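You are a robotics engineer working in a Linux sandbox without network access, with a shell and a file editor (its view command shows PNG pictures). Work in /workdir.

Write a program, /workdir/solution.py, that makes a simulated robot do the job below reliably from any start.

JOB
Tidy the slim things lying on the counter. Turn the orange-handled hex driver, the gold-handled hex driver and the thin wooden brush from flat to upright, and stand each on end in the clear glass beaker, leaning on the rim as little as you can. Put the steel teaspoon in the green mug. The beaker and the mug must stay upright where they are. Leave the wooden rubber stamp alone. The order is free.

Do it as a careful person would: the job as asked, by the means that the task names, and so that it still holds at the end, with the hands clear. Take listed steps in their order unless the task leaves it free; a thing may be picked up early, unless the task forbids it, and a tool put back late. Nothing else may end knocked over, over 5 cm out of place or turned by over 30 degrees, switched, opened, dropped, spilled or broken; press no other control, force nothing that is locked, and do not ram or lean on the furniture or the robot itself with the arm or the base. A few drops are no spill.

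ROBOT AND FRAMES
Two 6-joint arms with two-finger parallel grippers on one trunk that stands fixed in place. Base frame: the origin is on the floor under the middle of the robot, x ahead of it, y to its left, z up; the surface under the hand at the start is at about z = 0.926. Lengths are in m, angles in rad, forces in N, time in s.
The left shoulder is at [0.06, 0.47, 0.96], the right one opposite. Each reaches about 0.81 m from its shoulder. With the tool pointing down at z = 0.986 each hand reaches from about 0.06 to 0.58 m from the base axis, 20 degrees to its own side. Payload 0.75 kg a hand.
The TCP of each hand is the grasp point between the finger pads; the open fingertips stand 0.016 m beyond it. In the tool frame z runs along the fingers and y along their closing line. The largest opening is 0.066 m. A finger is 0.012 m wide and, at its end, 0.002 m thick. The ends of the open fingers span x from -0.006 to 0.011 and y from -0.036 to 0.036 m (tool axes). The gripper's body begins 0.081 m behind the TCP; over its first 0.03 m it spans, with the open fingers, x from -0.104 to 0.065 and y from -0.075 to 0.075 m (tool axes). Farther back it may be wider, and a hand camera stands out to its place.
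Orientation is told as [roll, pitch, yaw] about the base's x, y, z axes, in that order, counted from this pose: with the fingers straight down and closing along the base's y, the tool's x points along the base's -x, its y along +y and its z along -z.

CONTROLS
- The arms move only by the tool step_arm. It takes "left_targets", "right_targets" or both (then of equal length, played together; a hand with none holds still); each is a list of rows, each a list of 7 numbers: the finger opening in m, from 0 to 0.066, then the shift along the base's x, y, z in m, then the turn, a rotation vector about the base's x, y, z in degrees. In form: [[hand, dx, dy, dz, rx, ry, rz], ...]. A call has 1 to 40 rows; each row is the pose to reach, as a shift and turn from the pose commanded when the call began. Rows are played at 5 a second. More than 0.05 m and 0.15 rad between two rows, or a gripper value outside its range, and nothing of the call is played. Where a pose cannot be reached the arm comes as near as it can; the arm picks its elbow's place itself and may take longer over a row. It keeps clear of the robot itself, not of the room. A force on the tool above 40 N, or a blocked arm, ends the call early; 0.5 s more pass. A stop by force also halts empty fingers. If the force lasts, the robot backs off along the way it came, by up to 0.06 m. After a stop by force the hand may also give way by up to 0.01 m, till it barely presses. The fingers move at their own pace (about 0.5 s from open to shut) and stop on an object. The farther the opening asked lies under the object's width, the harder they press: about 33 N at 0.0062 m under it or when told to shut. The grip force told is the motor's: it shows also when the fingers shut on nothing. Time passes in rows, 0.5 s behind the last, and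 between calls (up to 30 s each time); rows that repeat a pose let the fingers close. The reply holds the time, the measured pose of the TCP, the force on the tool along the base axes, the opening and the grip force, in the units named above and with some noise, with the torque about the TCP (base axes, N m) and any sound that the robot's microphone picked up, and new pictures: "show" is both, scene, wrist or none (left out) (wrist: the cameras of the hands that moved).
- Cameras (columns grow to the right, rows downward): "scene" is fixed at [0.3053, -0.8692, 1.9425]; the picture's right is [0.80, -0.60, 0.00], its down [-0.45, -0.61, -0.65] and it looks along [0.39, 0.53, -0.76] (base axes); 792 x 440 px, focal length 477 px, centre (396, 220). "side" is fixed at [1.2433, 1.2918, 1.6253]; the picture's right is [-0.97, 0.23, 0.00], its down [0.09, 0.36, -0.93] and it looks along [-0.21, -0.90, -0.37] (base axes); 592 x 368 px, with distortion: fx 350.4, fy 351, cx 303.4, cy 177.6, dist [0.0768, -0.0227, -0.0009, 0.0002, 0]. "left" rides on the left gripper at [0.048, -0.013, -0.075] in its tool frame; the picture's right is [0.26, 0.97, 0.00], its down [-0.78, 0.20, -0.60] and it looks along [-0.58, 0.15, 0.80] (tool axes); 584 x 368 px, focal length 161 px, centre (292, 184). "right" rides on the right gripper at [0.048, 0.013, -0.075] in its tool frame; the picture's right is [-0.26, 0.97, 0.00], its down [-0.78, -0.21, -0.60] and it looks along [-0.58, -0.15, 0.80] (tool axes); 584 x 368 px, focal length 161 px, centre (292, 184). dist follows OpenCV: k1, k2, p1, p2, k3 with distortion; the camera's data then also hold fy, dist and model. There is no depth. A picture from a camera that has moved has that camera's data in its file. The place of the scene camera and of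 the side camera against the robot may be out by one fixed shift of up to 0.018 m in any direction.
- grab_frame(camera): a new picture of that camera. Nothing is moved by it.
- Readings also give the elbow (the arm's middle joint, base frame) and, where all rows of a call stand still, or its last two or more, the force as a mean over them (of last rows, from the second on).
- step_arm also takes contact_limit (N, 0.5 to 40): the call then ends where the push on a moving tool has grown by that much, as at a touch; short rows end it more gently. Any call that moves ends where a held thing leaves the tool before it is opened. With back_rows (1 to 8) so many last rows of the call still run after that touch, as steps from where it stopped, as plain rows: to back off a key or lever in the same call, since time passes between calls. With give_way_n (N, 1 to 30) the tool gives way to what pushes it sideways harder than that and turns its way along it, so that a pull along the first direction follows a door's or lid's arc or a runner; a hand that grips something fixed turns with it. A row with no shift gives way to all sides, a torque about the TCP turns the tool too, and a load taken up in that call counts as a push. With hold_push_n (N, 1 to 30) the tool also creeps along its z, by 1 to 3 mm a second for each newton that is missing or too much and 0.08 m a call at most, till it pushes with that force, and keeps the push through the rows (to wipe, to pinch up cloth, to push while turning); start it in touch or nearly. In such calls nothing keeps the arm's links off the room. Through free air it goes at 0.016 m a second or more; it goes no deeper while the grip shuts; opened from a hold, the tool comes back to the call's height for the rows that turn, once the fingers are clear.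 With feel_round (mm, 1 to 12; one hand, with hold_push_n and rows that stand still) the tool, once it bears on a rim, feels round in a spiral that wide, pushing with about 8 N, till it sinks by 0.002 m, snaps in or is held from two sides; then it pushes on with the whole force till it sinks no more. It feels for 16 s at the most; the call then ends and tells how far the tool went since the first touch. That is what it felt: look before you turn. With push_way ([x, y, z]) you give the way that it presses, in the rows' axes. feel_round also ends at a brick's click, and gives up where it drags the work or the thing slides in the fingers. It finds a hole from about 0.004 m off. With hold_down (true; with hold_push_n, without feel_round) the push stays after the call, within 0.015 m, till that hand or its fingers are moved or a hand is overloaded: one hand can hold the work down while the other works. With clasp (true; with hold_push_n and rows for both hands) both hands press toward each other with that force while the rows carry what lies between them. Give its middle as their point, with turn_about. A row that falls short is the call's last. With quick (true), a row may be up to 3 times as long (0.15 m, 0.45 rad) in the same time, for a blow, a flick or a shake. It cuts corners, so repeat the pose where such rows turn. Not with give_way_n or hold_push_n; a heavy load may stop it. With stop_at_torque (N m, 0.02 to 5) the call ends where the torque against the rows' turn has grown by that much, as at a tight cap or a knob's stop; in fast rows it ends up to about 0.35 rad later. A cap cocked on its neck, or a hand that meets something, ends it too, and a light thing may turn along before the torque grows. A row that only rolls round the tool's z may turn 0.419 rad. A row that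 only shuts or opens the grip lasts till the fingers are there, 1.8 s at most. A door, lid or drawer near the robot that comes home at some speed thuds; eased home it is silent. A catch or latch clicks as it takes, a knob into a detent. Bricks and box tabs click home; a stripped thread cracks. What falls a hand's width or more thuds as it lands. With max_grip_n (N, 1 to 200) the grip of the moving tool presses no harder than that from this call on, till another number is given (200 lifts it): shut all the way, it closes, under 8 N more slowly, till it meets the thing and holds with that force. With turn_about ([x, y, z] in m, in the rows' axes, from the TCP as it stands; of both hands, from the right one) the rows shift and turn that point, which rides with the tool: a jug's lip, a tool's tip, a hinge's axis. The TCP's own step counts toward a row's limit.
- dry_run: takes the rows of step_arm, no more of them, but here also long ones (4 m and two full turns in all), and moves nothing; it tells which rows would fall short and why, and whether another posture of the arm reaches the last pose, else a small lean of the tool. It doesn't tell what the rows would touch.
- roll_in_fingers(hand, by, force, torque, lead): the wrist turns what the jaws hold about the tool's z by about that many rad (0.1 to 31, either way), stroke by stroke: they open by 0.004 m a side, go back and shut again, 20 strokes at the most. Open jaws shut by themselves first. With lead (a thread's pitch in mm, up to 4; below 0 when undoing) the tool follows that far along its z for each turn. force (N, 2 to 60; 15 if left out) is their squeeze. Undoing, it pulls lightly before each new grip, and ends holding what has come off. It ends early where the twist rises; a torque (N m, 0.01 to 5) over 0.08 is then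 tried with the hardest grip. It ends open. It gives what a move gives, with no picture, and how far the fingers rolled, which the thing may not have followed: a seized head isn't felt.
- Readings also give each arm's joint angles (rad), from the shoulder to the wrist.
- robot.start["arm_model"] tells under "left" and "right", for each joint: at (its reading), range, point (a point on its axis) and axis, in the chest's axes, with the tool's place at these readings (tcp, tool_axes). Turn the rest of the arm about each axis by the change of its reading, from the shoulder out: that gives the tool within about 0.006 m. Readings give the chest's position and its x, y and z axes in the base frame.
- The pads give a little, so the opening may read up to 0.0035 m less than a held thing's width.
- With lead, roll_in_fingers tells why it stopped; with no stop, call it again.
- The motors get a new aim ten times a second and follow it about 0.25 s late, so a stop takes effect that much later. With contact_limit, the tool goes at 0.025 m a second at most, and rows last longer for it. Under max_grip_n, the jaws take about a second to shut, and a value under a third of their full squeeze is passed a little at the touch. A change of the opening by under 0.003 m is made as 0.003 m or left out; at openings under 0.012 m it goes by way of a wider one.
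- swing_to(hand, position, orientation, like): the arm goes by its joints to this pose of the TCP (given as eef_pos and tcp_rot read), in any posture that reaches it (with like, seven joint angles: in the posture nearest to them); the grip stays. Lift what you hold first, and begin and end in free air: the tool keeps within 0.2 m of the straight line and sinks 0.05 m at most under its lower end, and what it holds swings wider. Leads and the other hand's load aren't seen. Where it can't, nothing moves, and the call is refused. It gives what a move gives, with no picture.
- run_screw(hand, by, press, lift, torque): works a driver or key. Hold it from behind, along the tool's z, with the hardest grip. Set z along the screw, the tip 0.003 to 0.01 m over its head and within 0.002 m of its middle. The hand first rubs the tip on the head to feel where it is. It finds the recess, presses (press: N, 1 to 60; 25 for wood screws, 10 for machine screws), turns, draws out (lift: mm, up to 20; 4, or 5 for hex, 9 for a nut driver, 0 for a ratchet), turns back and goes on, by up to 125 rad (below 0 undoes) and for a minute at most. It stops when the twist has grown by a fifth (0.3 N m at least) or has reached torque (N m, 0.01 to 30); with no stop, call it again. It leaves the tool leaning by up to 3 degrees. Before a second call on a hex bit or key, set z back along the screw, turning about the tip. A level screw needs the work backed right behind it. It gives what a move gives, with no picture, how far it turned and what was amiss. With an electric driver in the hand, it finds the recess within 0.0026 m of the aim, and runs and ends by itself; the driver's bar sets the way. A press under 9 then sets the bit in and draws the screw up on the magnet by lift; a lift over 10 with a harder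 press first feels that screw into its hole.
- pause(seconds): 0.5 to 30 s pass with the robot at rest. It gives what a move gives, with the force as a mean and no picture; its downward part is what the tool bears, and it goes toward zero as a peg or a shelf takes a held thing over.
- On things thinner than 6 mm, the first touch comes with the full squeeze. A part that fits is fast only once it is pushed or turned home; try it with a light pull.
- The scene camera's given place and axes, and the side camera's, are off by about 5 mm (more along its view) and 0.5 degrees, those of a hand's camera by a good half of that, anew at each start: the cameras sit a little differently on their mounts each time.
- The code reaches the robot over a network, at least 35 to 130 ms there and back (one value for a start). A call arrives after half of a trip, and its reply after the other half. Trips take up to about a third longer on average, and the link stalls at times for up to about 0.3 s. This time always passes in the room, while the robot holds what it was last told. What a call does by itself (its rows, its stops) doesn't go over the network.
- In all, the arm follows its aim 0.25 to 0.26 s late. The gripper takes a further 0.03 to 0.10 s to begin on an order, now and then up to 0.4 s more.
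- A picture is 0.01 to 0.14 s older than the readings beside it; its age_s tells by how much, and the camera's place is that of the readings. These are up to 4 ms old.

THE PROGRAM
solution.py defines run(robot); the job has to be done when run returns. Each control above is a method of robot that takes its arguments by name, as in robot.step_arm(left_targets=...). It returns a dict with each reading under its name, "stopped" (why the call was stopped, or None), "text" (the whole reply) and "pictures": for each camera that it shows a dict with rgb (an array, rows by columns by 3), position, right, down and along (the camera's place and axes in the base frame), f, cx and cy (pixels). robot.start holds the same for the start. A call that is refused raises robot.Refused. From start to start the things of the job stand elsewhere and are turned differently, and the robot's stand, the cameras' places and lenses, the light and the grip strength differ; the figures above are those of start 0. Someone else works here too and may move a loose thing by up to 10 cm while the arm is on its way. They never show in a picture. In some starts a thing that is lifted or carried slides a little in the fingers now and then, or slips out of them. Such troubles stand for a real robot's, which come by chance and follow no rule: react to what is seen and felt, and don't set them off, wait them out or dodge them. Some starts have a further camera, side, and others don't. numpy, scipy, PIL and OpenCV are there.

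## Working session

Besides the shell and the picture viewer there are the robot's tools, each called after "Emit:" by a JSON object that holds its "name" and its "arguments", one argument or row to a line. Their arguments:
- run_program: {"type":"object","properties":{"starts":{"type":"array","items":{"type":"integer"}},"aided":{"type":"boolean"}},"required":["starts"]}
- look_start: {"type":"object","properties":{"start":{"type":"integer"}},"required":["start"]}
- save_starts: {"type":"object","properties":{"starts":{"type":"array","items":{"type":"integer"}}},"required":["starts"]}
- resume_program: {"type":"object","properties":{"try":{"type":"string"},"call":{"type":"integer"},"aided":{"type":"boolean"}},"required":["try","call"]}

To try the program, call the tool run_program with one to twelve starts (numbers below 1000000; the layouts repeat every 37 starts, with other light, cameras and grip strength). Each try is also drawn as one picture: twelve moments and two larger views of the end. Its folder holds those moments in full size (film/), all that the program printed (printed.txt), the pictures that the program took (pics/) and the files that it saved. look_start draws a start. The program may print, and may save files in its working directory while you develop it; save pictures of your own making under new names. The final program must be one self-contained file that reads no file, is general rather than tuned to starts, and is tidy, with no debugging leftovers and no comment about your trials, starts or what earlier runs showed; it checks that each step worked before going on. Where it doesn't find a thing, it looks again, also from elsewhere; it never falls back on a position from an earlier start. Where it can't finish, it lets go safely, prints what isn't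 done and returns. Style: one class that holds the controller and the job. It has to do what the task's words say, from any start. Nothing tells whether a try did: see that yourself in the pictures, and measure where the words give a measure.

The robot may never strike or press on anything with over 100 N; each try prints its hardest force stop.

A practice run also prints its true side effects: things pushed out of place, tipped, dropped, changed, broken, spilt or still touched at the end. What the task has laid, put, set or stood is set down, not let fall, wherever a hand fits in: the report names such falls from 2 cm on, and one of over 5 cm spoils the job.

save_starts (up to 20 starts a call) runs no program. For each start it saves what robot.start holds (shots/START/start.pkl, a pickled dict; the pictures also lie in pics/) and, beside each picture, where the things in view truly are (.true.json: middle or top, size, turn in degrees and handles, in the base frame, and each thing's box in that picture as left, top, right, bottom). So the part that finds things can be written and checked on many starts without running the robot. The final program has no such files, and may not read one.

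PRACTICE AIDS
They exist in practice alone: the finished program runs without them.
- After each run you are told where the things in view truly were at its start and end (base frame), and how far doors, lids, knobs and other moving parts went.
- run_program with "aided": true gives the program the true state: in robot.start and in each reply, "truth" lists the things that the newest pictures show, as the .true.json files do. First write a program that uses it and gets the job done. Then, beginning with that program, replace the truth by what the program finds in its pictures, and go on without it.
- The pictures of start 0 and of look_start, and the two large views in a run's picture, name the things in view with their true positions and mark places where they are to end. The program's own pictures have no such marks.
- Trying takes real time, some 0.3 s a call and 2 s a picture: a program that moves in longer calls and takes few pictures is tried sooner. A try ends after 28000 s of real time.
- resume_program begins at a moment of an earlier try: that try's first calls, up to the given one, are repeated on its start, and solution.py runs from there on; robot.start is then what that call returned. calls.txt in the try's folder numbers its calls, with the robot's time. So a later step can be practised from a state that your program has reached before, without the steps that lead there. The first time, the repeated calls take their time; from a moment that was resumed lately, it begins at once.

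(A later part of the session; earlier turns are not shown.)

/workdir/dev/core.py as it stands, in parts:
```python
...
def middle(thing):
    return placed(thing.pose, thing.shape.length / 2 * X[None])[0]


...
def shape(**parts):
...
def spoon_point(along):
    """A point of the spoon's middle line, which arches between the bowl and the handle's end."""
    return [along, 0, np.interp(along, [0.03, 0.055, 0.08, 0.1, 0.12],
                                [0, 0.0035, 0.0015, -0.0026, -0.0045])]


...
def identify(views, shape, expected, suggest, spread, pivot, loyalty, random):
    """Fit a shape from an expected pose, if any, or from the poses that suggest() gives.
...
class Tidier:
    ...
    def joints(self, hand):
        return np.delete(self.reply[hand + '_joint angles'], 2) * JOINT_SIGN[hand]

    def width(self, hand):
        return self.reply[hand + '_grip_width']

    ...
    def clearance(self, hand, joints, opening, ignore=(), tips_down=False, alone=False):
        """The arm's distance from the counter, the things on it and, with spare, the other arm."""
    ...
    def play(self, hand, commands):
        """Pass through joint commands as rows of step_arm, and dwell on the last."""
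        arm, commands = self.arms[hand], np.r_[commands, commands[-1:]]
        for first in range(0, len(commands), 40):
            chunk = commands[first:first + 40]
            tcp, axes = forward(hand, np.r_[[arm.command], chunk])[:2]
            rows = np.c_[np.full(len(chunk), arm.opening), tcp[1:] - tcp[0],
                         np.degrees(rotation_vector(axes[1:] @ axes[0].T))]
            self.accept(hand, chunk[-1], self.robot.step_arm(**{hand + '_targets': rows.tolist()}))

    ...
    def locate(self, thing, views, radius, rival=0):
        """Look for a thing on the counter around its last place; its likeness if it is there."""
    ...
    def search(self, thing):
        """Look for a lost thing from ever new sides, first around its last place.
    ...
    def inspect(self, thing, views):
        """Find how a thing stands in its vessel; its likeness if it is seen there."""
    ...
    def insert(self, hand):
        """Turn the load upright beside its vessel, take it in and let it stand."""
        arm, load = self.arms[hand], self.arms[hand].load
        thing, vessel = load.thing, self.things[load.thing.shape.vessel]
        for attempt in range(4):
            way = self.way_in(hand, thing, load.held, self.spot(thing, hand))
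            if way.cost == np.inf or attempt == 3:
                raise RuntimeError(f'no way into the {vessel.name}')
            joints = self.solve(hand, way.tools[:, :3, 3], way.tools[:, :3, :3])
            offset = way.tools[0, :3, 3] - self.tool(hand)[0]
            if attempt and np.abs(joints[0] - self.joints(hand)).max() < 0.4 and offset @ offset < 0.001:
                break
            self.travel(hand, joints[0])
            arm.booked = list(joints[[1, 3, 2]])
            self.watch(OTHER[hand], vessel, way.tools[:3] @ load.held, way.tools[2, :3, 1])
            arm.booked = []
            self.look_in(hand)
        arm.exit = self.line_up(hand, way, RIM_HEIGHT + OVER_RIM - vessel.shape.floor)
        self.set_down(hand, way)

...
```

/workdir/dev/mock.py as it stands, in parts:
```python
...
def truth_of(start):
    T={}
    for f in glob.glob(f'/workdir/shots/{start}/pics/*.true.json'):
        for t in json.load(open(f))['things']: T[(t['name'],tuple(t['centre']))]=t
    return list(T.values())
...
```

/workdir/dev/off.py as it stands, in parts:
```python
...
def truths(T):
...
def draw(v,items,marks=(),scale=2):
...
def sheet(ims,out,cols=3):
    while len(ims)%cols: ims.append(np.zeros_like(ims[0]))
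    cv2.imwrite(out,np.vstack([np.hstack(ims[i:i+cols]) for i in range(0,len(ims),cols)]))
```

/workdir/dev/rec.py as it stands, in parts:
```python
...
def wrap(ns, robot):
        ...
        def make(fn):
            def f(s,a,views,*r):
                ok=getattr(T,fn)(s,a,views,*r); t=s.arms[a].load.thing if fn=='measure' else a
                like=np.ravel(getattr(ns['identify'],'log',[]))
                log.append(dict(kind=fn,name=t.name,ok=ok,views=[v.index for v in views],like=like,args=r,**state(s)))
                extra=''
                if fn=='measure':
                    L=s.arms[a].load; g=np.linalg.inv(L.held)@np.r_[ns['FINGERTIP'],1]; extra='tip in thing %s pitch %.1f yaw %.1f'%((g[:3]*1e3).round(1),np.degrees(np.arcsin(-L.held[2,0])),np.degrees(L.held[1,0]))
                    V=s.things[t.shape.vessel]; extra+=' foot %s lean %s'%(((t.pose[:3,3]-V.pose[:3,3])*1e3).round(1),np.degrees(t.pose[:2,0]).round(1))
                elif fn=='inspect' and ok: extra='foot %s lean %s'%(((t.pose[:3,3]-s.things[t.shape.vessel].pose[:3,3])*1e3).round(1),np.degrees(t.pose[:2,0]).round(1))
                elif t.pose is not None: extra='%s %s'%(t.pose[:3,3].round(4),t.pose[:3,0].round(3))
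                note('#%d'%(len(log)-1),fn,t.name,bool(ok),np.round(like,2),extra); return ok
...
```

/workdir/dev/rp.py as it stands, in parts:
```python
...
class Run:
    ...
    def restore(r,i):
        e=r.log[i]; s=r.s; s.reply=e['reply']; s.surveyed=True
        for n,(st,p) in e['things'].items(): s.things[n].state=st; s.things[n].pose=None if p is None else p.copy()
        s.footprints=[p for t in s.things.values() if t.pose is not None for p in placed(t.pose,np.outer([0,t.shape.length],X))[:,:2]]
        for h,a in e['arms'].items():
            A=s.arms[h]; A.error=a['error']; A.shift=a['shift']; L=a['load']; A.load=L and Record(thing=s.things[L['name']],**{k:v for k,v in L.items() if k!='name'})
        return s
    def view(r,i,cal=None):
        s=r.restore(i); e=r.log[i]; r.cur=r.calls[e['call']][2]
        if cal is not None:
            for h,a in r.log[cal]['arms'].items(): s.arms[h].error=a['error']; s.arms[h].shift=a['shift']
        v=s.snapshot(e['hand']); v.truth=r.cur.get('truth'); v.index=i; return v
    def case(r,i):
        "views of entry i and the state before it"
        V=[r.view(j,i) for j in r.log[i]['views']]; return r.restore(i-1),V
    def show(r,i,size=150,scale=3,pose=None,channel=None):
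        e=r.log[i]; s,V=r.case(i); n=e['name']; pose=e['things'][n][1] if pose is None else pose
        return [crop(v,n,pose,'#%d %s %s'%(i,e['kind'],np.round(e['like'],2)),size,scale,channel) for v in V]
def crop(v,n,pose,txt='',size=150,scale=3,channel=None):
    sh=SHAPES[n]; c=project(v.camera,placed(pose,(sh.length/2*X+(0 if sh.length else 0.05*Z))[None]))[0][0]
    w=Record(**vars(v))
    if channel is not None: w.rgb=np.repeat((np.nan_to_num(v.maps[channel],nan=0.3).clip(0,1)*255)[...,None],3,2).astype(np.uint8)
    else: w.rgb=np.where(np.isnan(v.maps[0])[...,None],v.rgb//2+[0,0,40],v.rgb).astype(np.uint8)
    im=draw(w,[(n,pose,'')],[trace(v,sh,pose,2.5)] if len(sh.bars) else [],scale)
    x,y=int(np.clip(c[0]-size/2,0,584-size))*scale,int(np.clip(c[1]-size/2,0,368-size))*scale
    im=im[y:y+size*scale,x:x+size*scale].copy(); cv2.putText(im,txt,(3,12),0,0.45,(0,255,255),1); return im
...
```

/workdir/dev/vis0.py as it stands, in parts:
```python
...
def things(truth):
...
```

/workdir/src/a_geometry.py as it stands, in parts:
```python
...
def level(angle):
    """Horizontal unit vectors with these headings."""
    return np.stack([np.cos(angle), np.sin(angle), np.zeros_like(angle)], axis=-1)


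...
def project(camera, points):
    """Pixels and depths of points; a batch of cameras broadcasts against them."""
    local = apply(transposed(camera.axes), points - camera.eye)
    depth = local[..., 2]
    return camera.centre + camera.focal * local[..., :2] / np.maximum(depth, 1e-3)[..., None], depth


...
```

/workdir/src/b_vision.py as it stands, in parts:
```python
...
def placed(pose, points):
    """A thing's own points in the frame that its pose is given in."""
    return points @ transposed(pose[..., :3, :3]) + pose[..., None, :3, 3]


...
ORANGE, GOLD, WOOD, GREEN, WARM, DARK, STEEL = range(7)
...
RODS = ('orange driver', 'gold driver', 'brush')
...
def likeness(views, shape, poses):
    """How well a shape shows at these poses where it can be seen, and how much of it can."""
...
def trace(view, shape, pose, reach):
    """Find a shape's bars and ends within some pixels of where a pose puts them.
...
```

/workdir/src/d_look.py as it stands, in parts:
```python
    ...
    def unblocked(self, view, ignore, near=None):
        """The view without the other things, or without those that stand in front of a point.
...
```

View /workdir/dev/a.png

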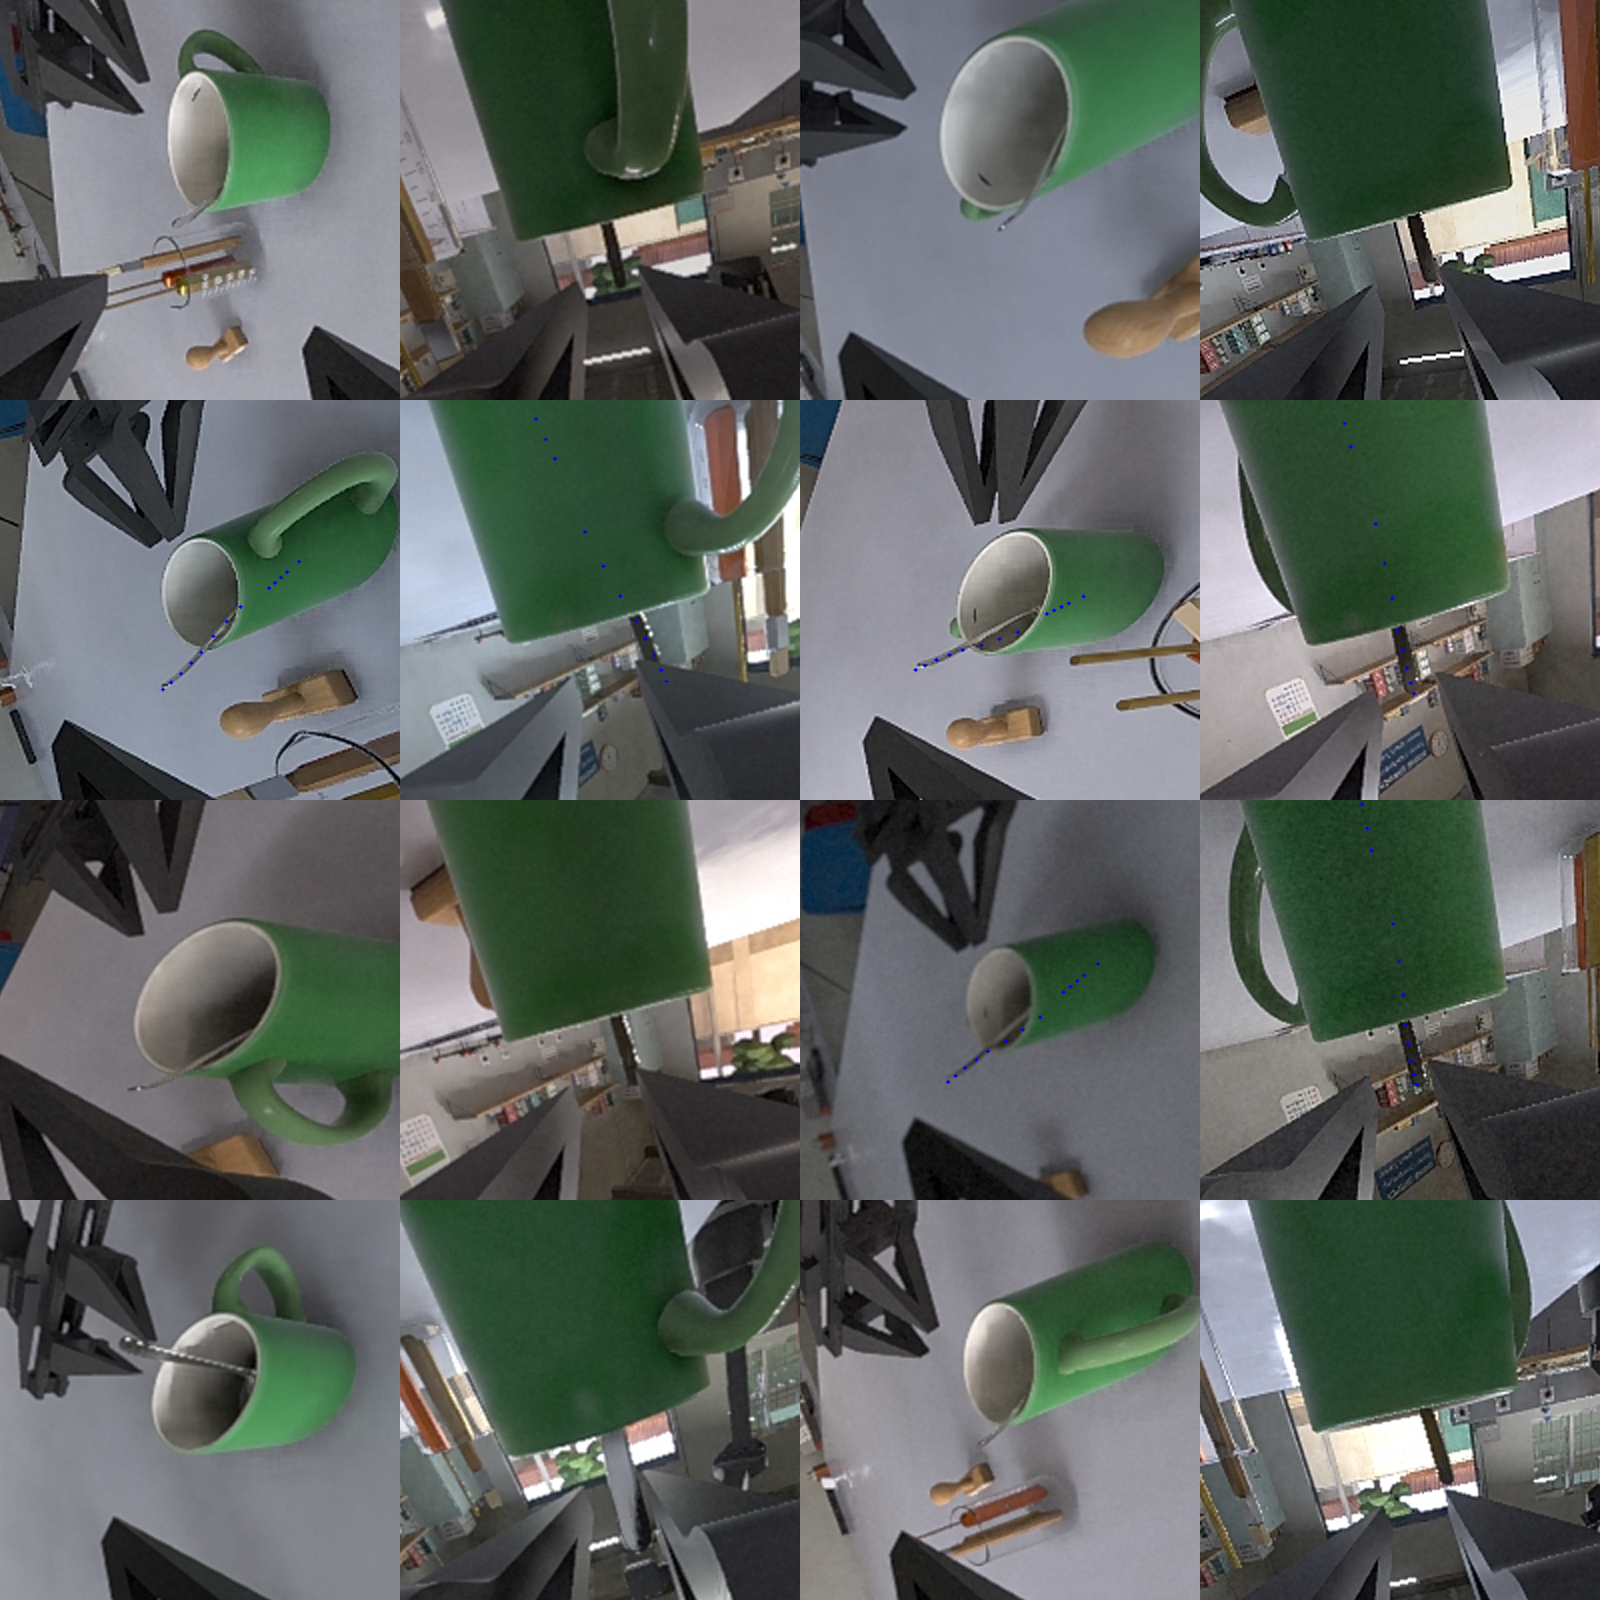

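```bash
cd /workdir; grep "measure spoon" runs/019_start4[0-57]/trace.txt | cut -c15-150 | sed 's/\/trace.txt//; s/measure spoon //; s/tip in thing//' ; for n in 40 41 42 43 44 45 46 47; do grep -E "measure (or|go|br)" runs/019_start$n/trace.txt | python3 -c "
import sys,re
o={}
for l in sys.stdin:
    m=re.search(r'measure (\w+).*?(True|False).*thing \[([^\]]*)\] pitch (\S+) yaw (\S+) foot \[([^\]]*)\] lean \[([^\]]*)\]',l); o.setdefault(m[1],[]).append((float(m[3].split()[0]),float(m[4]),[float(x) for x in m[6].split()],[float(x) for x in m[7].split()],m[2]))
print($n,' | '.join('%s n%d s%.0f-%.0f p%.0f..%.0f z%.1f l%s %s'%(k[:2],len(v),min(x[0] for x in v),max(x[0] for x in v),v[0][1],v[-1][1],v[-1][2][2],v[-1][3],'F'*sum(x[4]=='False' for x in v)) for k,v in o.items()))"; done
```

```text
40:233 #125 True [0.49 0.62 0.51 0.62]  [95.7 -0.  -6. ] pitch 14.4 yaw 0.1 foot [ -0.3 -69.9 108. ]
40:237 #129 True [0.49 0.46 0.48 0.62]  [96.6 -0.  -6. ] pitch 14.4 yaw 0.1 foot [4.000e-01 1.000e-0
41:239 #123 False [0.37 0.62 0.43 0.62]  [97.1  0.  -5.7] pitch 14.5 yaw -0.0 foot [ -9.8 -70.1 105.
41:243 #127 False [0.08 0.54 0.42 0.7 ]  [97.1  0.  -5.7] pitch 14.5 yaw 0.0 foot [  0.    0.4 113.5
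42:272 #147 True [0.57 0.92 0.55 0.92]  [93.4 -0.4 -8.5] pitch 15.5 yaw -0.5 foot [-33.4 -59.9 111.9
42:276 #151 True [0.78 0.62]  [97.5 -0.4 -7.9] pitch 12.5 yaw -0.4 foot [ -1.1  -3.6 106.1] lean [1.
43:228 #126 False [0.39 0.84 0.51 0.84]  [97.1  0.  -5.7] pitch 14.5 yaw 0.0 foot [-42.5 -54.3 108.5
43:232 #130 True [0.71 0.62]  [97.2  0.1 -7.5] pitch 11.2 yaw 0.0 foot [ -5.5  -4.5 113.2] lean [2.3
43:237 #134 True [0.61 0.54 0.63 0.62]  [ 1.032e+02 -1.000e-01 -7.800e+00] pitch 10.8 yaw 0.1 foot [
44:202 #129 False [0.41 0.67 0.4  0.67]  [97.1  0.  -5.7] pitch 14.5 yaw 0.0 foot [-25.3 -65.9 108.7
44:206 #133 False [0.2  0.62 0.36 0.87]  [97.1  0.  -5.7] pitch 14.5 yaw -0.0 foot [  2.4  -0.2 110.
45:287 #143 False [0.24 0.92 0.47 0.84]  [97.1 -0.  -5.7] pitch 14.5 yaw 0.0 foot [-42.8 -57.8 103.5
45:291 #147 False [-0.01  0.62  0.24  0.62]  [97.1  0.  -5.7] pitch 14.5 yaw 0.0 foot [1.000e-01 1.0
47:290 #140 True [0.67 0.75 0.67 0.75]  [98.1  0.3 -5.8] pitch 11.7 yaw 0.6 foot [ 10.5 -76.  104.7]
47:294 #144 True [0.3  0.62 0.57 0.7 ]  [86.6  2.7 -6.3] pitch 12.3 yaw 0.5 foot [  2.9   1.2 122. ]
47:325 #155 True [0.75 0.75]  [104.    0.2  -3.6] pitch 12.8 yaw -0.5 foot [  7.2 -70.7  98.3] lean 
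47:329 #159 True [0.48 0.54 0.61 0.87]  [92.9  0.7 -5.2] pitch 15.0 yaw -2.1 foot [ -2.    2.2 119.3
40 or n5 s119-120 p8..8 z5.6 l[-0.2, 0.5]  | go n6 s121-122 p14..14 z5.0 l[0.0, 0.2]  | br n6 s123-125 p23..21 z9.3 l[1.6, 0.7] 
41 or n6 s125-126 p-10..-12 z6.7 l[0.5, 0.6]  | go n5 s122-123 p-9..-9 z7.9 l[0.1, 0.6]  | br n5 s124-125 p-9..-9 z8.9 l[0.2, -0.5] 
42 or n5 s124-125 p7..7 z4.4 l[-0.0, 0.5]  | go n5 s122-124 p7..7 z6.2 l[0.1, 0.2]  | br n5 s123-124 p6..5 z9.3 l[-0.5, -0.1] 
43 or n5 s120-122 p14..13 z6.2 l[0.5, 0.2]  | go n5 s122-124 p3..3 z8.1 l[-0.1, 1.1]  | br n5 s119-124 p14..14 z3.4 l[-0.0, -0.1] 
44 or n6 s120-120 p24..23 z6.0 l[-0.0, -0.0]  | go n5 s122-125 p31..30 z6.8 l[-0.1, -0.3]  | br n7 s119-122 p23..22 z10.4 l[0.1, 0.7] 
45 or n5 s123-126 p-1..-2 z4.6 l[0.0, 0.5]  | go n6 s123-126 p-2..-3 z5.4 l[-0.3, 0.9]  | br n5 s121-123 p15..14 z9.7 l[0.2, 0.4] 
46 or n5 s119-120 p22..23 z6.1 l[0.1, 0.6]  | go n5 s117-119 p29..29 z6.0 l[-0.2, -0.2]  | br n5 s121-122 p23..22 z8.6 l[0.5, -0.6] 
47 or n5 s117-118 p22..22 z5.1 l[-0.2, 0.4]  | go n5 s120-121 p22..22 z5.2 l[0.2, 0.3]  | br n6 s116-119 p16..14 z8.9 l[-0.1, -0.0] 
```

```bash
cd /workdir/dev; cat > /tmp/v.py <<'EOF'
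import sys; sys.path.insert(0,'/workdir/dev')
from rp import *
ims=[]
r=Run('019_start42'); s,V=r.case(96); t=s.things['beaker']
for v in V: ims.append(crop(s.unblocked(v,['beaker']),'beaker',t.pose,'42',200,2))
r=Run('019_start47')
for i in [j for j,e in enumerate(r.log) if e['kind']=='measure' and e['name']=='spoon'][:4]: ims+=r.show(i,200,2)
r=Run('019_start46')
for i in (124,128): ims+=r.show(i,200,2)
sheet(ims,'/workdir/dev/a.png',4)
EOF
OMP_NUM_THREADS=1 python /tmp/v.py
```

```text
(no output)
```

View /workdir/dev/a.png

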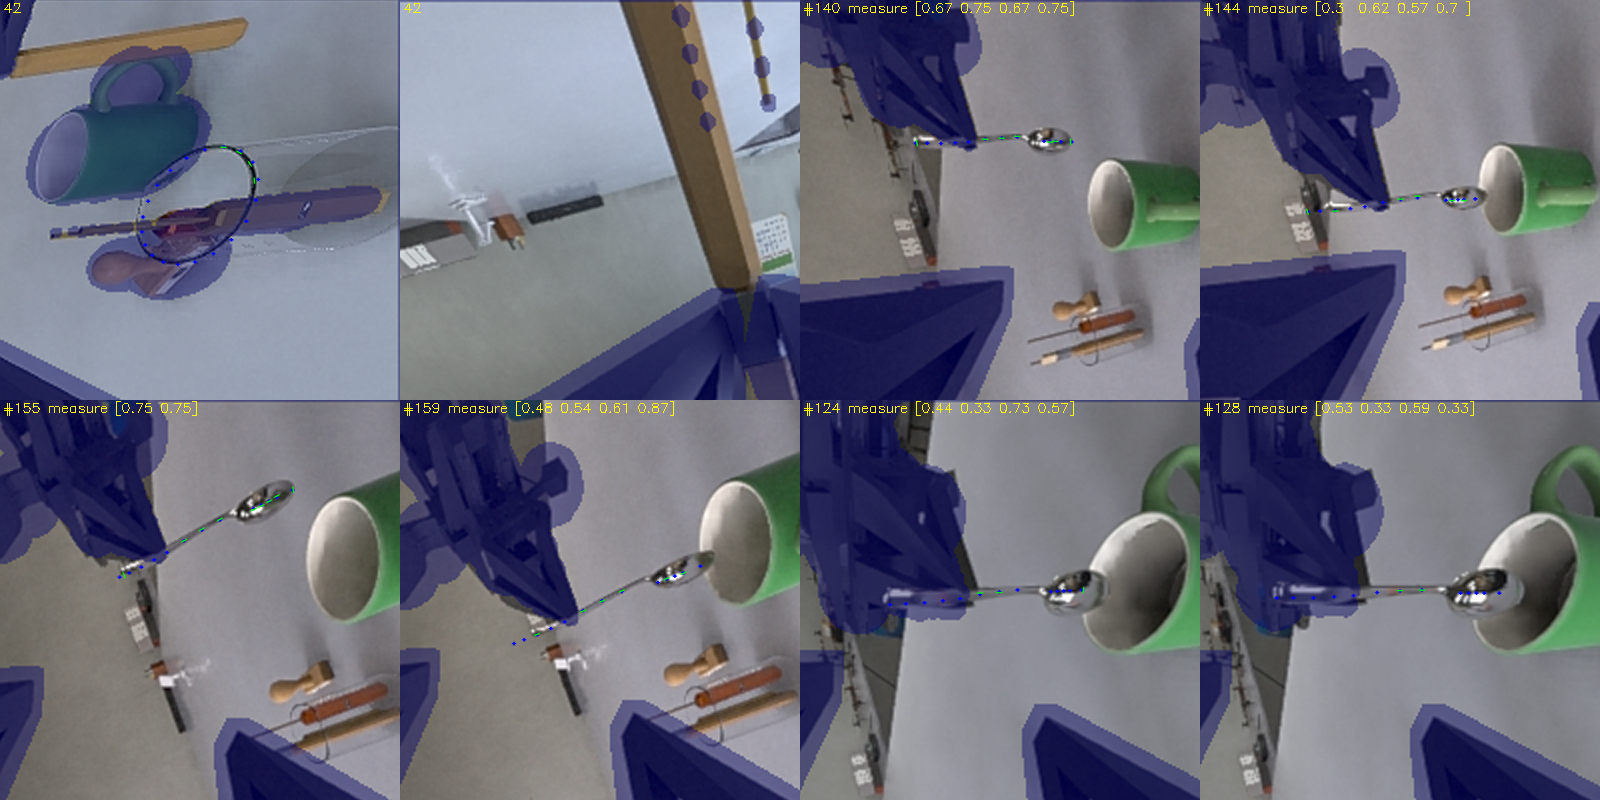

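```bash
cd /workdir; for n in 40 41 42 43 44 45 46 47; do python3 - <<EOF
import re
L=open('runs/019_start$n/trace.txt').read().split('\n'); o=[]
for i,l in enumerate(L):
    if ' grip ' in l and 'measure' in L[i-1] and 'spoon' not in L[i-1]:
        g=[x for x in L[i-9:i] if 'glide' in x][-1]; m=[x for x in L[i-9:i] if 'measure' in x]
        z=lambda x:float(re.search(r'foot \[([^\]]*)\]',x)[1].split()[2])
        tz=lambda x:float(re.search(r'tipz (\S+)',x)[1])
        ins=[x for x in L[i:i+6] if 'inspect' in x and L[i-1].split()[3] in x]
        o.append('%s hover %.1f end %.1f errz %s Fz %s sink %.1f after %s'%(L[i-1].split()[3][:2],z(m[-2]),z(m[-1]),re.search(r'err \[([^\]]*)\]',g)[1].split()[2],g.split(',')[-1][:-1],tz(l)-tz(g),z(ins[0]) if 'foot' in ins[0] else 'F'))
print($n,' | '.join(o))
EOF
done; cd dev; cat > /tmp/v.py <<'EOF'
import sys; sys.path.insert(0,'/workdir/dev')
from rp import *
ims=[]
for n in range(40,48):
    r=Run('019_start%d'%n); i=[j for j,e in enumerate(r.log) if e['kind']=='inspect' and e['name']=='spoon'][0]
    ms=[j for j,e in enumerate(r.log[:i]) if e['kind']=='measure' and e['name']=='spoon']
    a=r.view(r.log[i]['views'][0]); same=[j for j in ms if np.abs(r.view(r.log[j]['views'][0]).joints-a.joints).max()<0.01]
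    b=r.view(r.log[same[0]]['views'][0]); s=r.restore(i); mug=s.things['mug'].pose
    d=(a.maps[DARK]-b.maps[DARK]).astype(np.float32); hid=np.isnan(d); d=np.nan_to_num(d)
    k=np.ones((7,7),np.uint8); d=np.maximum(cv2.morphologyEx(d,cv2.MORPH_TOPHAT,k),cv2.morphologyEx(d,cv2.MORPH_BLACKHAT,k))
    print(n,np.abs(a.joints-b.joints).max())
    c=project(a.camera,placed(mug,np.array([[0,0,0.09]])))[0][0]; x,y=int(np.clip(c[0]-80,0,424)),int(np.clip(c[1]-80,0,208))
    ims.append(cv2.resize(np.where(hid,60,np.clip(d*3,0,1)*255).astype(np.uint8)[y:y+160,x:x+160],None,fx=2,fy=2))
sheet(ims,'/workdir/dev/a.png',4)
EOF
OMP_NUM_THREADS=1 python /tmp/v.py
```

```text
40 or hover 16.5 end 5.6 errz 5.2 Fz  7.8 sink -10.8 after 5.7 | go hover 13.3 end 5.0 errz 4.9 Fz  5.2 sink -7.9 after 5.1 | br hover 14.7 end 9.3 errz 7.5 Fz  12.3 sink 1.4 after 9.2
41 or hover 17.7 end 6.7 errz 5.9 Fz  6.2 sink -9.3 after 6.7 | go hover 20.7 end 7.9 errz 6.4 Fz  10.0 sink -8.2 after 7.8 | br hover 16.9 end 8.9 errz 6.9 Fz  10.1 sink -8.7 after 8.8
42 or hover 15.9 end 4.4 errz 3.3 Fz  7.0 sink 0.4 after 4.5 | go hover 14.8 end 6.2 errz 6. Fz  8.1 sink -0.4 after 6.6 | br hover 17.5 end 9.3 errz 7.1 Fz  8.7 sink -8.0 after 9.2
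43 or hover 17.0 end 6.2 errz 5.3 Fz  4.7 sink 0.1 after 6.5 | go hover 18.9 end 8.1 errz 7.8 Fz  8.3 sink 0.1 after 8.1 | br hover 13.7 end 3.4 errz 3.5 Fz  8.2 sink -4.7 after 3.4
44 or hover 17.8 end 6.0 errz 4.9 Fz  9.6 sink -6.3 after 5.9 | go hover 15.9 end 6.8 errz 4.9 Fz  9.7 sink 0.3 after 6.7 | br hover 18.9 end 10.4 errz 8.8 Fz  12.3 sink 0.7 after 9.9
45 or hover 14.7 end 4.6 errz 4.1 Fz  6.9 sink -5.0 after 4.8 | go hover 12.5 end 5.4 errz 5.1 Fz  7.2 sink -6.4 after 5.1 | br hover 14.4 end 9.7 errz 9.5 Fz  9.1 sink -8.9 after 9.7
46 or hover 15.0 end 6.1 errz 4.8 Fz  9.7 sink -6.8 after 6.0 | go hover 16.4 end 6.0 errz 5.7 Fz  11.8 sink -5.7 after 6.1 | br hover 15.4 end 8.6 errz 7. Fz  11.3 sink 0.3 after 8.4
47 or hover 17.3 end 5.1 errz 5.2 Fz  8.6 sink -7.5 after 5.4 | go hover 16.2 end 5.2 errz 4.4 Fz  9.0 sink -7.3 after 5.2 | br hover 13.8 end 8.9 errz 7.8 Fz  10.6 sink -10.0 after 9.0
40 0.006999999999999895
41 0.008999999999999897
42 0.008999999999999897
43 0.009000000000000008
44 0.009000000000000008
45 0.0030000000000000027
46 0.009000000000000008
47 0.006000000000000005
```

View /workdir/dev/a.png

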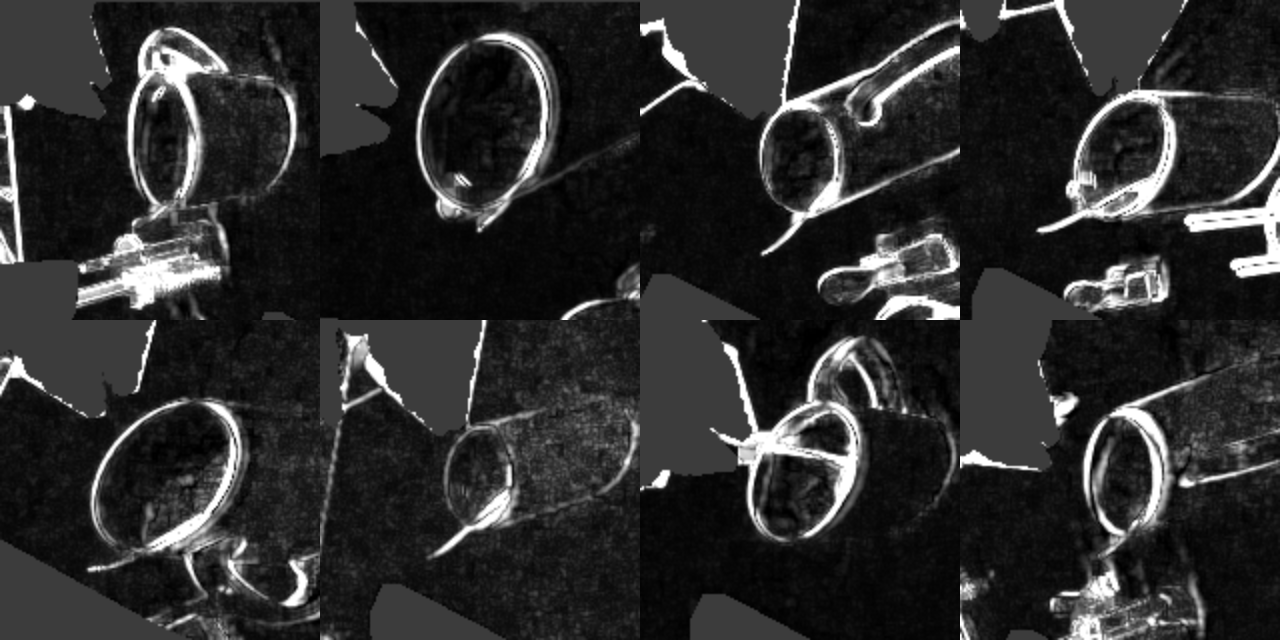

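```bash
cd /workdir/dev; cat > /tmp/v.py <<'EOF'
import sys; sys.path.insert(0,'/workdir/dev')
from rp import *
ims=[]
for n in range(40,48):
    r=Run('019_start%d'%n); I=[j for j,e in enumerate(r.log) if e['kind']=='inspect' and e['name']=='spoon'][1:]
    for i in I[:4]:
        v=r.view(r.log[i]['views'][-1]); s=r.restore(i); mug=s.things['mug'].pose
        c=project(v.camera,placed(mug,np.array([[0,0,0.09]])))[0][0]; x,y=int(np.clip(c[0]-65,0,454)),int(np.clip(c[1]-65,0,238))
        im=draw(v,[],[],2)[2*y:2*y+260,2*x:2*x+260].copy(); cv2.putText(im,'%d %s'%(n,np.round(r.log[i]['like'],2)),(3,12),0,0.45,(0,255,255),1); ims.append(im)
    o=[]
    for i,e in enumerate(r.log):
        if e['kind']=='inspect' and r.log[i-1]['kind']=='snap' and r.log[i-1]['where'][0]=='set_down':
            s=r.restore(i-1); h=r.log[i-1]['hand']; c=r.log[i-1]['call']-2
            while r.calls[c][0]!='step_arm' or np.abs(np.array(r.calls[c][1][h+'_targets'])[:,1:]).max()>1e-6: c-=1
            s.reply=r.calls[c][2]; o.append('%.0f'%(1e3*s.clearance(h,s.joints(h),s.width(h),[*RODS,'spoon'],alone=True)))
    print(n,o)
sheet(ims,'/workdir/dev/a.png',6)
EOF
OMP_NUM_THREADS=1 python /tmp/v.py
```

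```text
40 ['5', '20', '36', '4']
41 ['5', '9', '13', '3']
42 ['22', '25', '20', '4']
43 ['27', '25', '21', '4']
44 ['21', '33', '32', '3']
45 ['10', '10', '24', '5']
46 ['21', '20', '28', '-0']
47 ['17', '21', '18', '13']
```

View /workdir/dev/a.png

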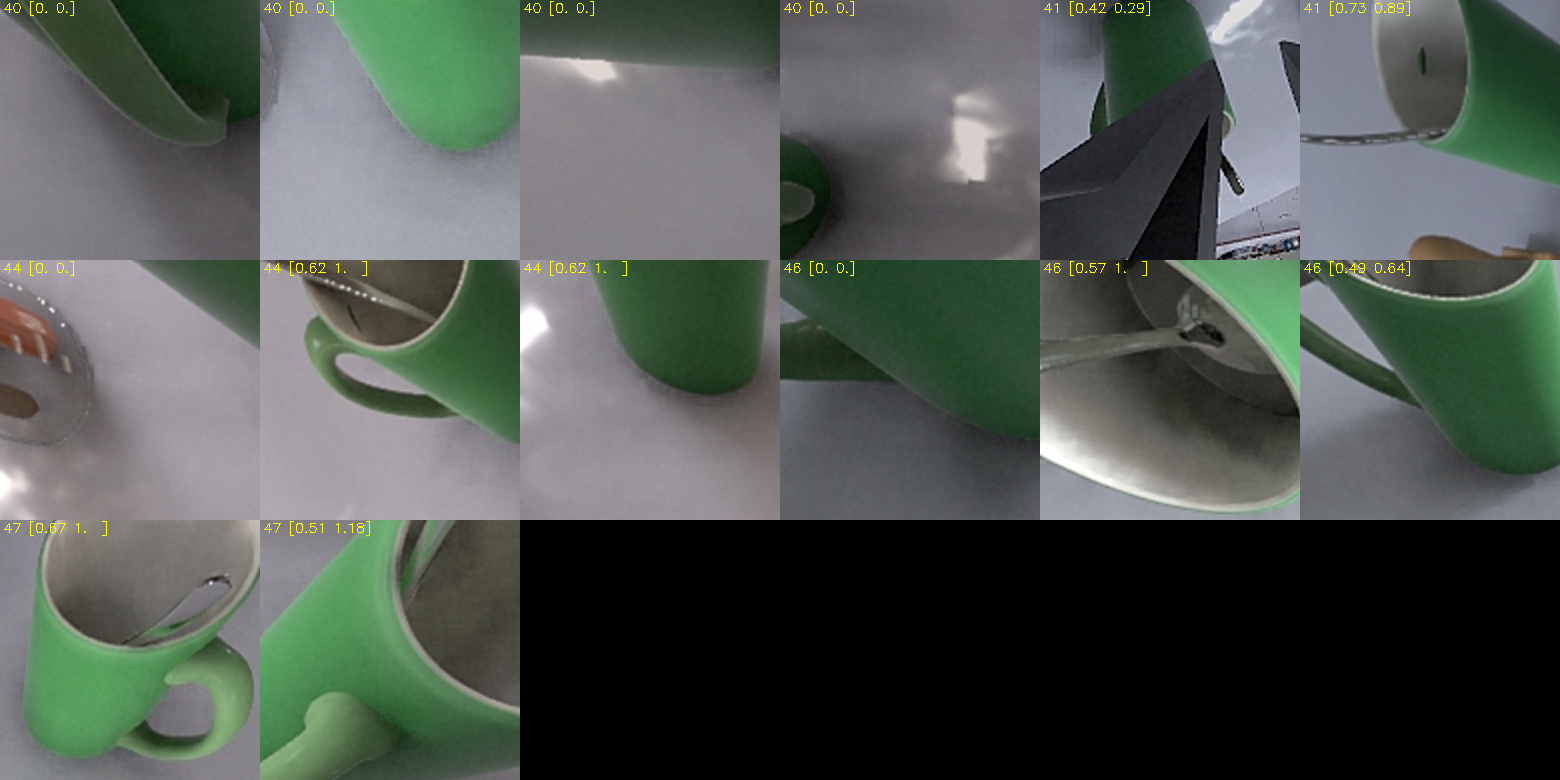

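```bash
cd /workdir/dev; cat > /tmp/v.py <<'EOF'
import sys; sys.path.insert(0,'/workdir/dev')
from rp import *
import core
def mk(first,n,contrast):
    return shape(length=0.14,bars=[[*spoon_point(a),*X,0,0.003,0.001,DARK,contrast] for a in np.linspace(first,0.136,n)])
S=[mk(0.085,8,0.15),mk(0.085,8,0.25),mk(0.1,7,0.15),mk(0.1,7,0.25)]
def sc(s,v):
    o=[]
    for sh in S:
        core.SPOON_HANDLE=sh; t=s.things['spoon']; t.state='lost'; s.inspect(t,[v]); o.append('%.2f/%.1f'%identify.log[-1])
    return ' '.join(o)
for n in range(40,48):
    r=Run('019_start%d'%n); I=[j for j,e in enumerate(r.log) if e['kind']=='inspect' and e['name']=='spoon']
    m=[j for j,e in enumerate(r.log) if e['kind']=='measure' and e['name']=='spoon'][0]
    v=r.view(r.log[I[0]]['views'][0]); s=r.restore(I[0]); a=sc(s,v)
    t=s.things['spoon']; t.pose=r.log[I[0]-1]['things']['spoon'][1]; t.state='lost'; s.locate(t,[v],0.12); ph=np.round(identify.log,2)
    v=r.view(r.log[m]['views'][0]); s=r.restore(m); print(n,'in',a,'| empty',sc(s,v),'phantom',ph)
    acc=[]
    for i,e in enumerate(r.log):
        if e['kind']=='locate' and e['name']=='beaker' and len(e['views'])==2:
            s,V=r.case(i); t=s.things['beaker']; row=[]
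            for W in (V,V[:1]):
              for near in (None,middle(t)):
                U=[s.unblocked(v,['beaker'],near) for v in W]
                p,l=identify(U,t.shape,t.pose,lambda:[],np.array([.003,.003,0,0,0,0]),0,1.4,s.random); row+=[*identify.log[0],np.linalg.norm((p-e['things']['beaker'][1])[:3,3])*1e3]
            acc.append(row)
    acc=np.array(acc); print('   beaker min',acc.min(0).round(2)[[0,1,3,4,6,7,9,10]],'shift max',acc.max(0)[[2,5,8,11]].round(1))
EOF
OMP_NUM_THREADS=1 python /tmp/v.py
```

```text
40 in 0.71/1.0 0.50/1.0 0.58/1.0 0.53/1.0 | empty 0.70/1.0 0.44/1.0 0.75/1.0 0.50/1.0 phantom [[0.28 0.13]]
   beaker min [0.4  0.34 0.4  0.46 0.51 0.55 0.61 0.75] shift max [0.4 0.7 0.5 0.9]
41 in 0.66/1.0 0.40/1.0 0.53/1.0 0.45/1.0 | empty 0.35/1.0 0.26/1.0 0.45/1.0 0.35/1.0 phantom []
   beaker min [0.5  0.46 0.44 0.65 0.79 0.6  0.69 0.8 ] shift max [0.  0.1 0.2 0.2]
42 in 0.66/1.0 0.67/1.0 1.00/1.0 1.00/1.0 | empty 0.71/1.0 0.70/1.0 0.91/1.0 0.67/1.0 phantom [[0.55 0.62]]
   beaker min [0.32 0.16 0.38 0.35 0.   0.   0.   0.  ] shift max [2.5 2.6 2.5 2.6]
43 in 0.92/1.0 0.95/1.0 1.00/1.0 1.00/1.0 | empty 0.60/1.0 0.41/1.0 0.73/1.0 0.28/1.0 phantom [[0.45 0.54]]
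   beaker min [0.46 0.23 0.41 0.3  0.71 0.45 0.62 0.65] shift max [0.3 0.3 0.7 0.6]
44 in 0.77/1.0 0.48/1.0 0.94/1.0 0.51/1.0 | empty 0.94/1.0 0.72/1.0 0.87/1.0 0.70/1.0 phantom [[0.22 0.21]]
   beaker min [0.59 0.63 0.57 0.63 0.73 0.75 0.66 0.85] shift max [0.  0.8 0.5 0.5]
45 in 1.00/1.0 1.00/1.0 1.00/1.0 0.97/1.0 | empty 0.64/1.0 0.54/1.0 0.77/1.0 0.41/1.0 phantom [[0.4  0.62]]
   beaker min [0.2  0.2  0.21 0.23 0.51 0.3  0.45 0.35] shift max [2.5 2.5 1.9 1.6]
46 in 1.00/1.0 1.00/1.0 1.00/1.0 0.97/1.0 | empty 0.94/1.0 0.89/1.0 0.91/1.0 0.97/0.9 phantom [[0.25 0.16]]
   beaker min [0.56 0.37 0.53 0.45 0.64 0.7  0.57 0.85] shift max [0.  1.1 1.9 1.9]
47 in 0.47/1.0 0.46/1.0 0.56/1.0 0.48/1.0 | empty 0.66/1.0 0.62/1.0 0.92/1.0 0.82/1.0 phantom [[0.19 0.13]]
   beaker min [0.54 0.47 0.49 0.47 0.67 0.55 0.67 0.55] shift max [0.  0.9 0.7 0.7]
```

```bash
cd /workdir/dev; cat > /tmp/v.py <<'EOF'
import sys; sys.path.insert(0,'/workdir/dev')
from rp import *
import mock
ims=[]
for n in (42,45):
    r=Run('019_start%d'%n); done=[]
    for i,e in enumerate(r.log):
        if e['kind']=='locate' and e['name']=='beaker' and len(e['views'])==2:
            s,V=r.case(i); t=s.things['beaker']; u=s.unblocked(V[0],['beaker'],middle(t))
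            l,seen=likeness([u],t.shape,e['things']['beaker'][1])
            if (seen<0.5 or l<0.5) and len(done)<3:
                done.append(i); w=Record(**vars(u)); w.rgb=np.where(np.isnan(u.maps[0])[...,None],u.rgb//2+[0,0,40],u.rgb).astype(np.uint8)
                ims.append(draw(w,[('beaker',t.pose,'%d #%d'%(n,i))],[],1)); print(n,i,l,seen,V[0].hand,V[0].joints)
sheet(ims,'/workdir/dev/a.png',3)
P=[]
for n in range(37):
    for k,p in truths(mock.truth_of(n)).items():
        L={'d':0.165,'br':0.159,'sp':0.14}; l=L.get(k[0],L.get(k[:2],0))
        P+=[p[:2],p[:2]+l*level(p[2])[:2]]
P=np.array(P); print(P.min(0),P.max(0))
EOF
OMP_NUM_THREADS=1 python /tmp/v.py
```

```text
42 104 0.0 0.0 left [-0.508  0.25   1.363 -0.138  0.984 -2.492]
45 66 0.5473992936604074 0.45 right [0.688 0.429 0.836 0.33  0.668 0.592]
45 71 0.46187051968525816 0.5 right [0.688 0.431 0.836 0.33  0.668 0.592]
45 76 0.6674321890772562 0.35 right [0.688 0.431 0.834 0.33  0.668 0.592]
[ 0.2985     -0.73700171] [0.7647439  0.54615051]
```

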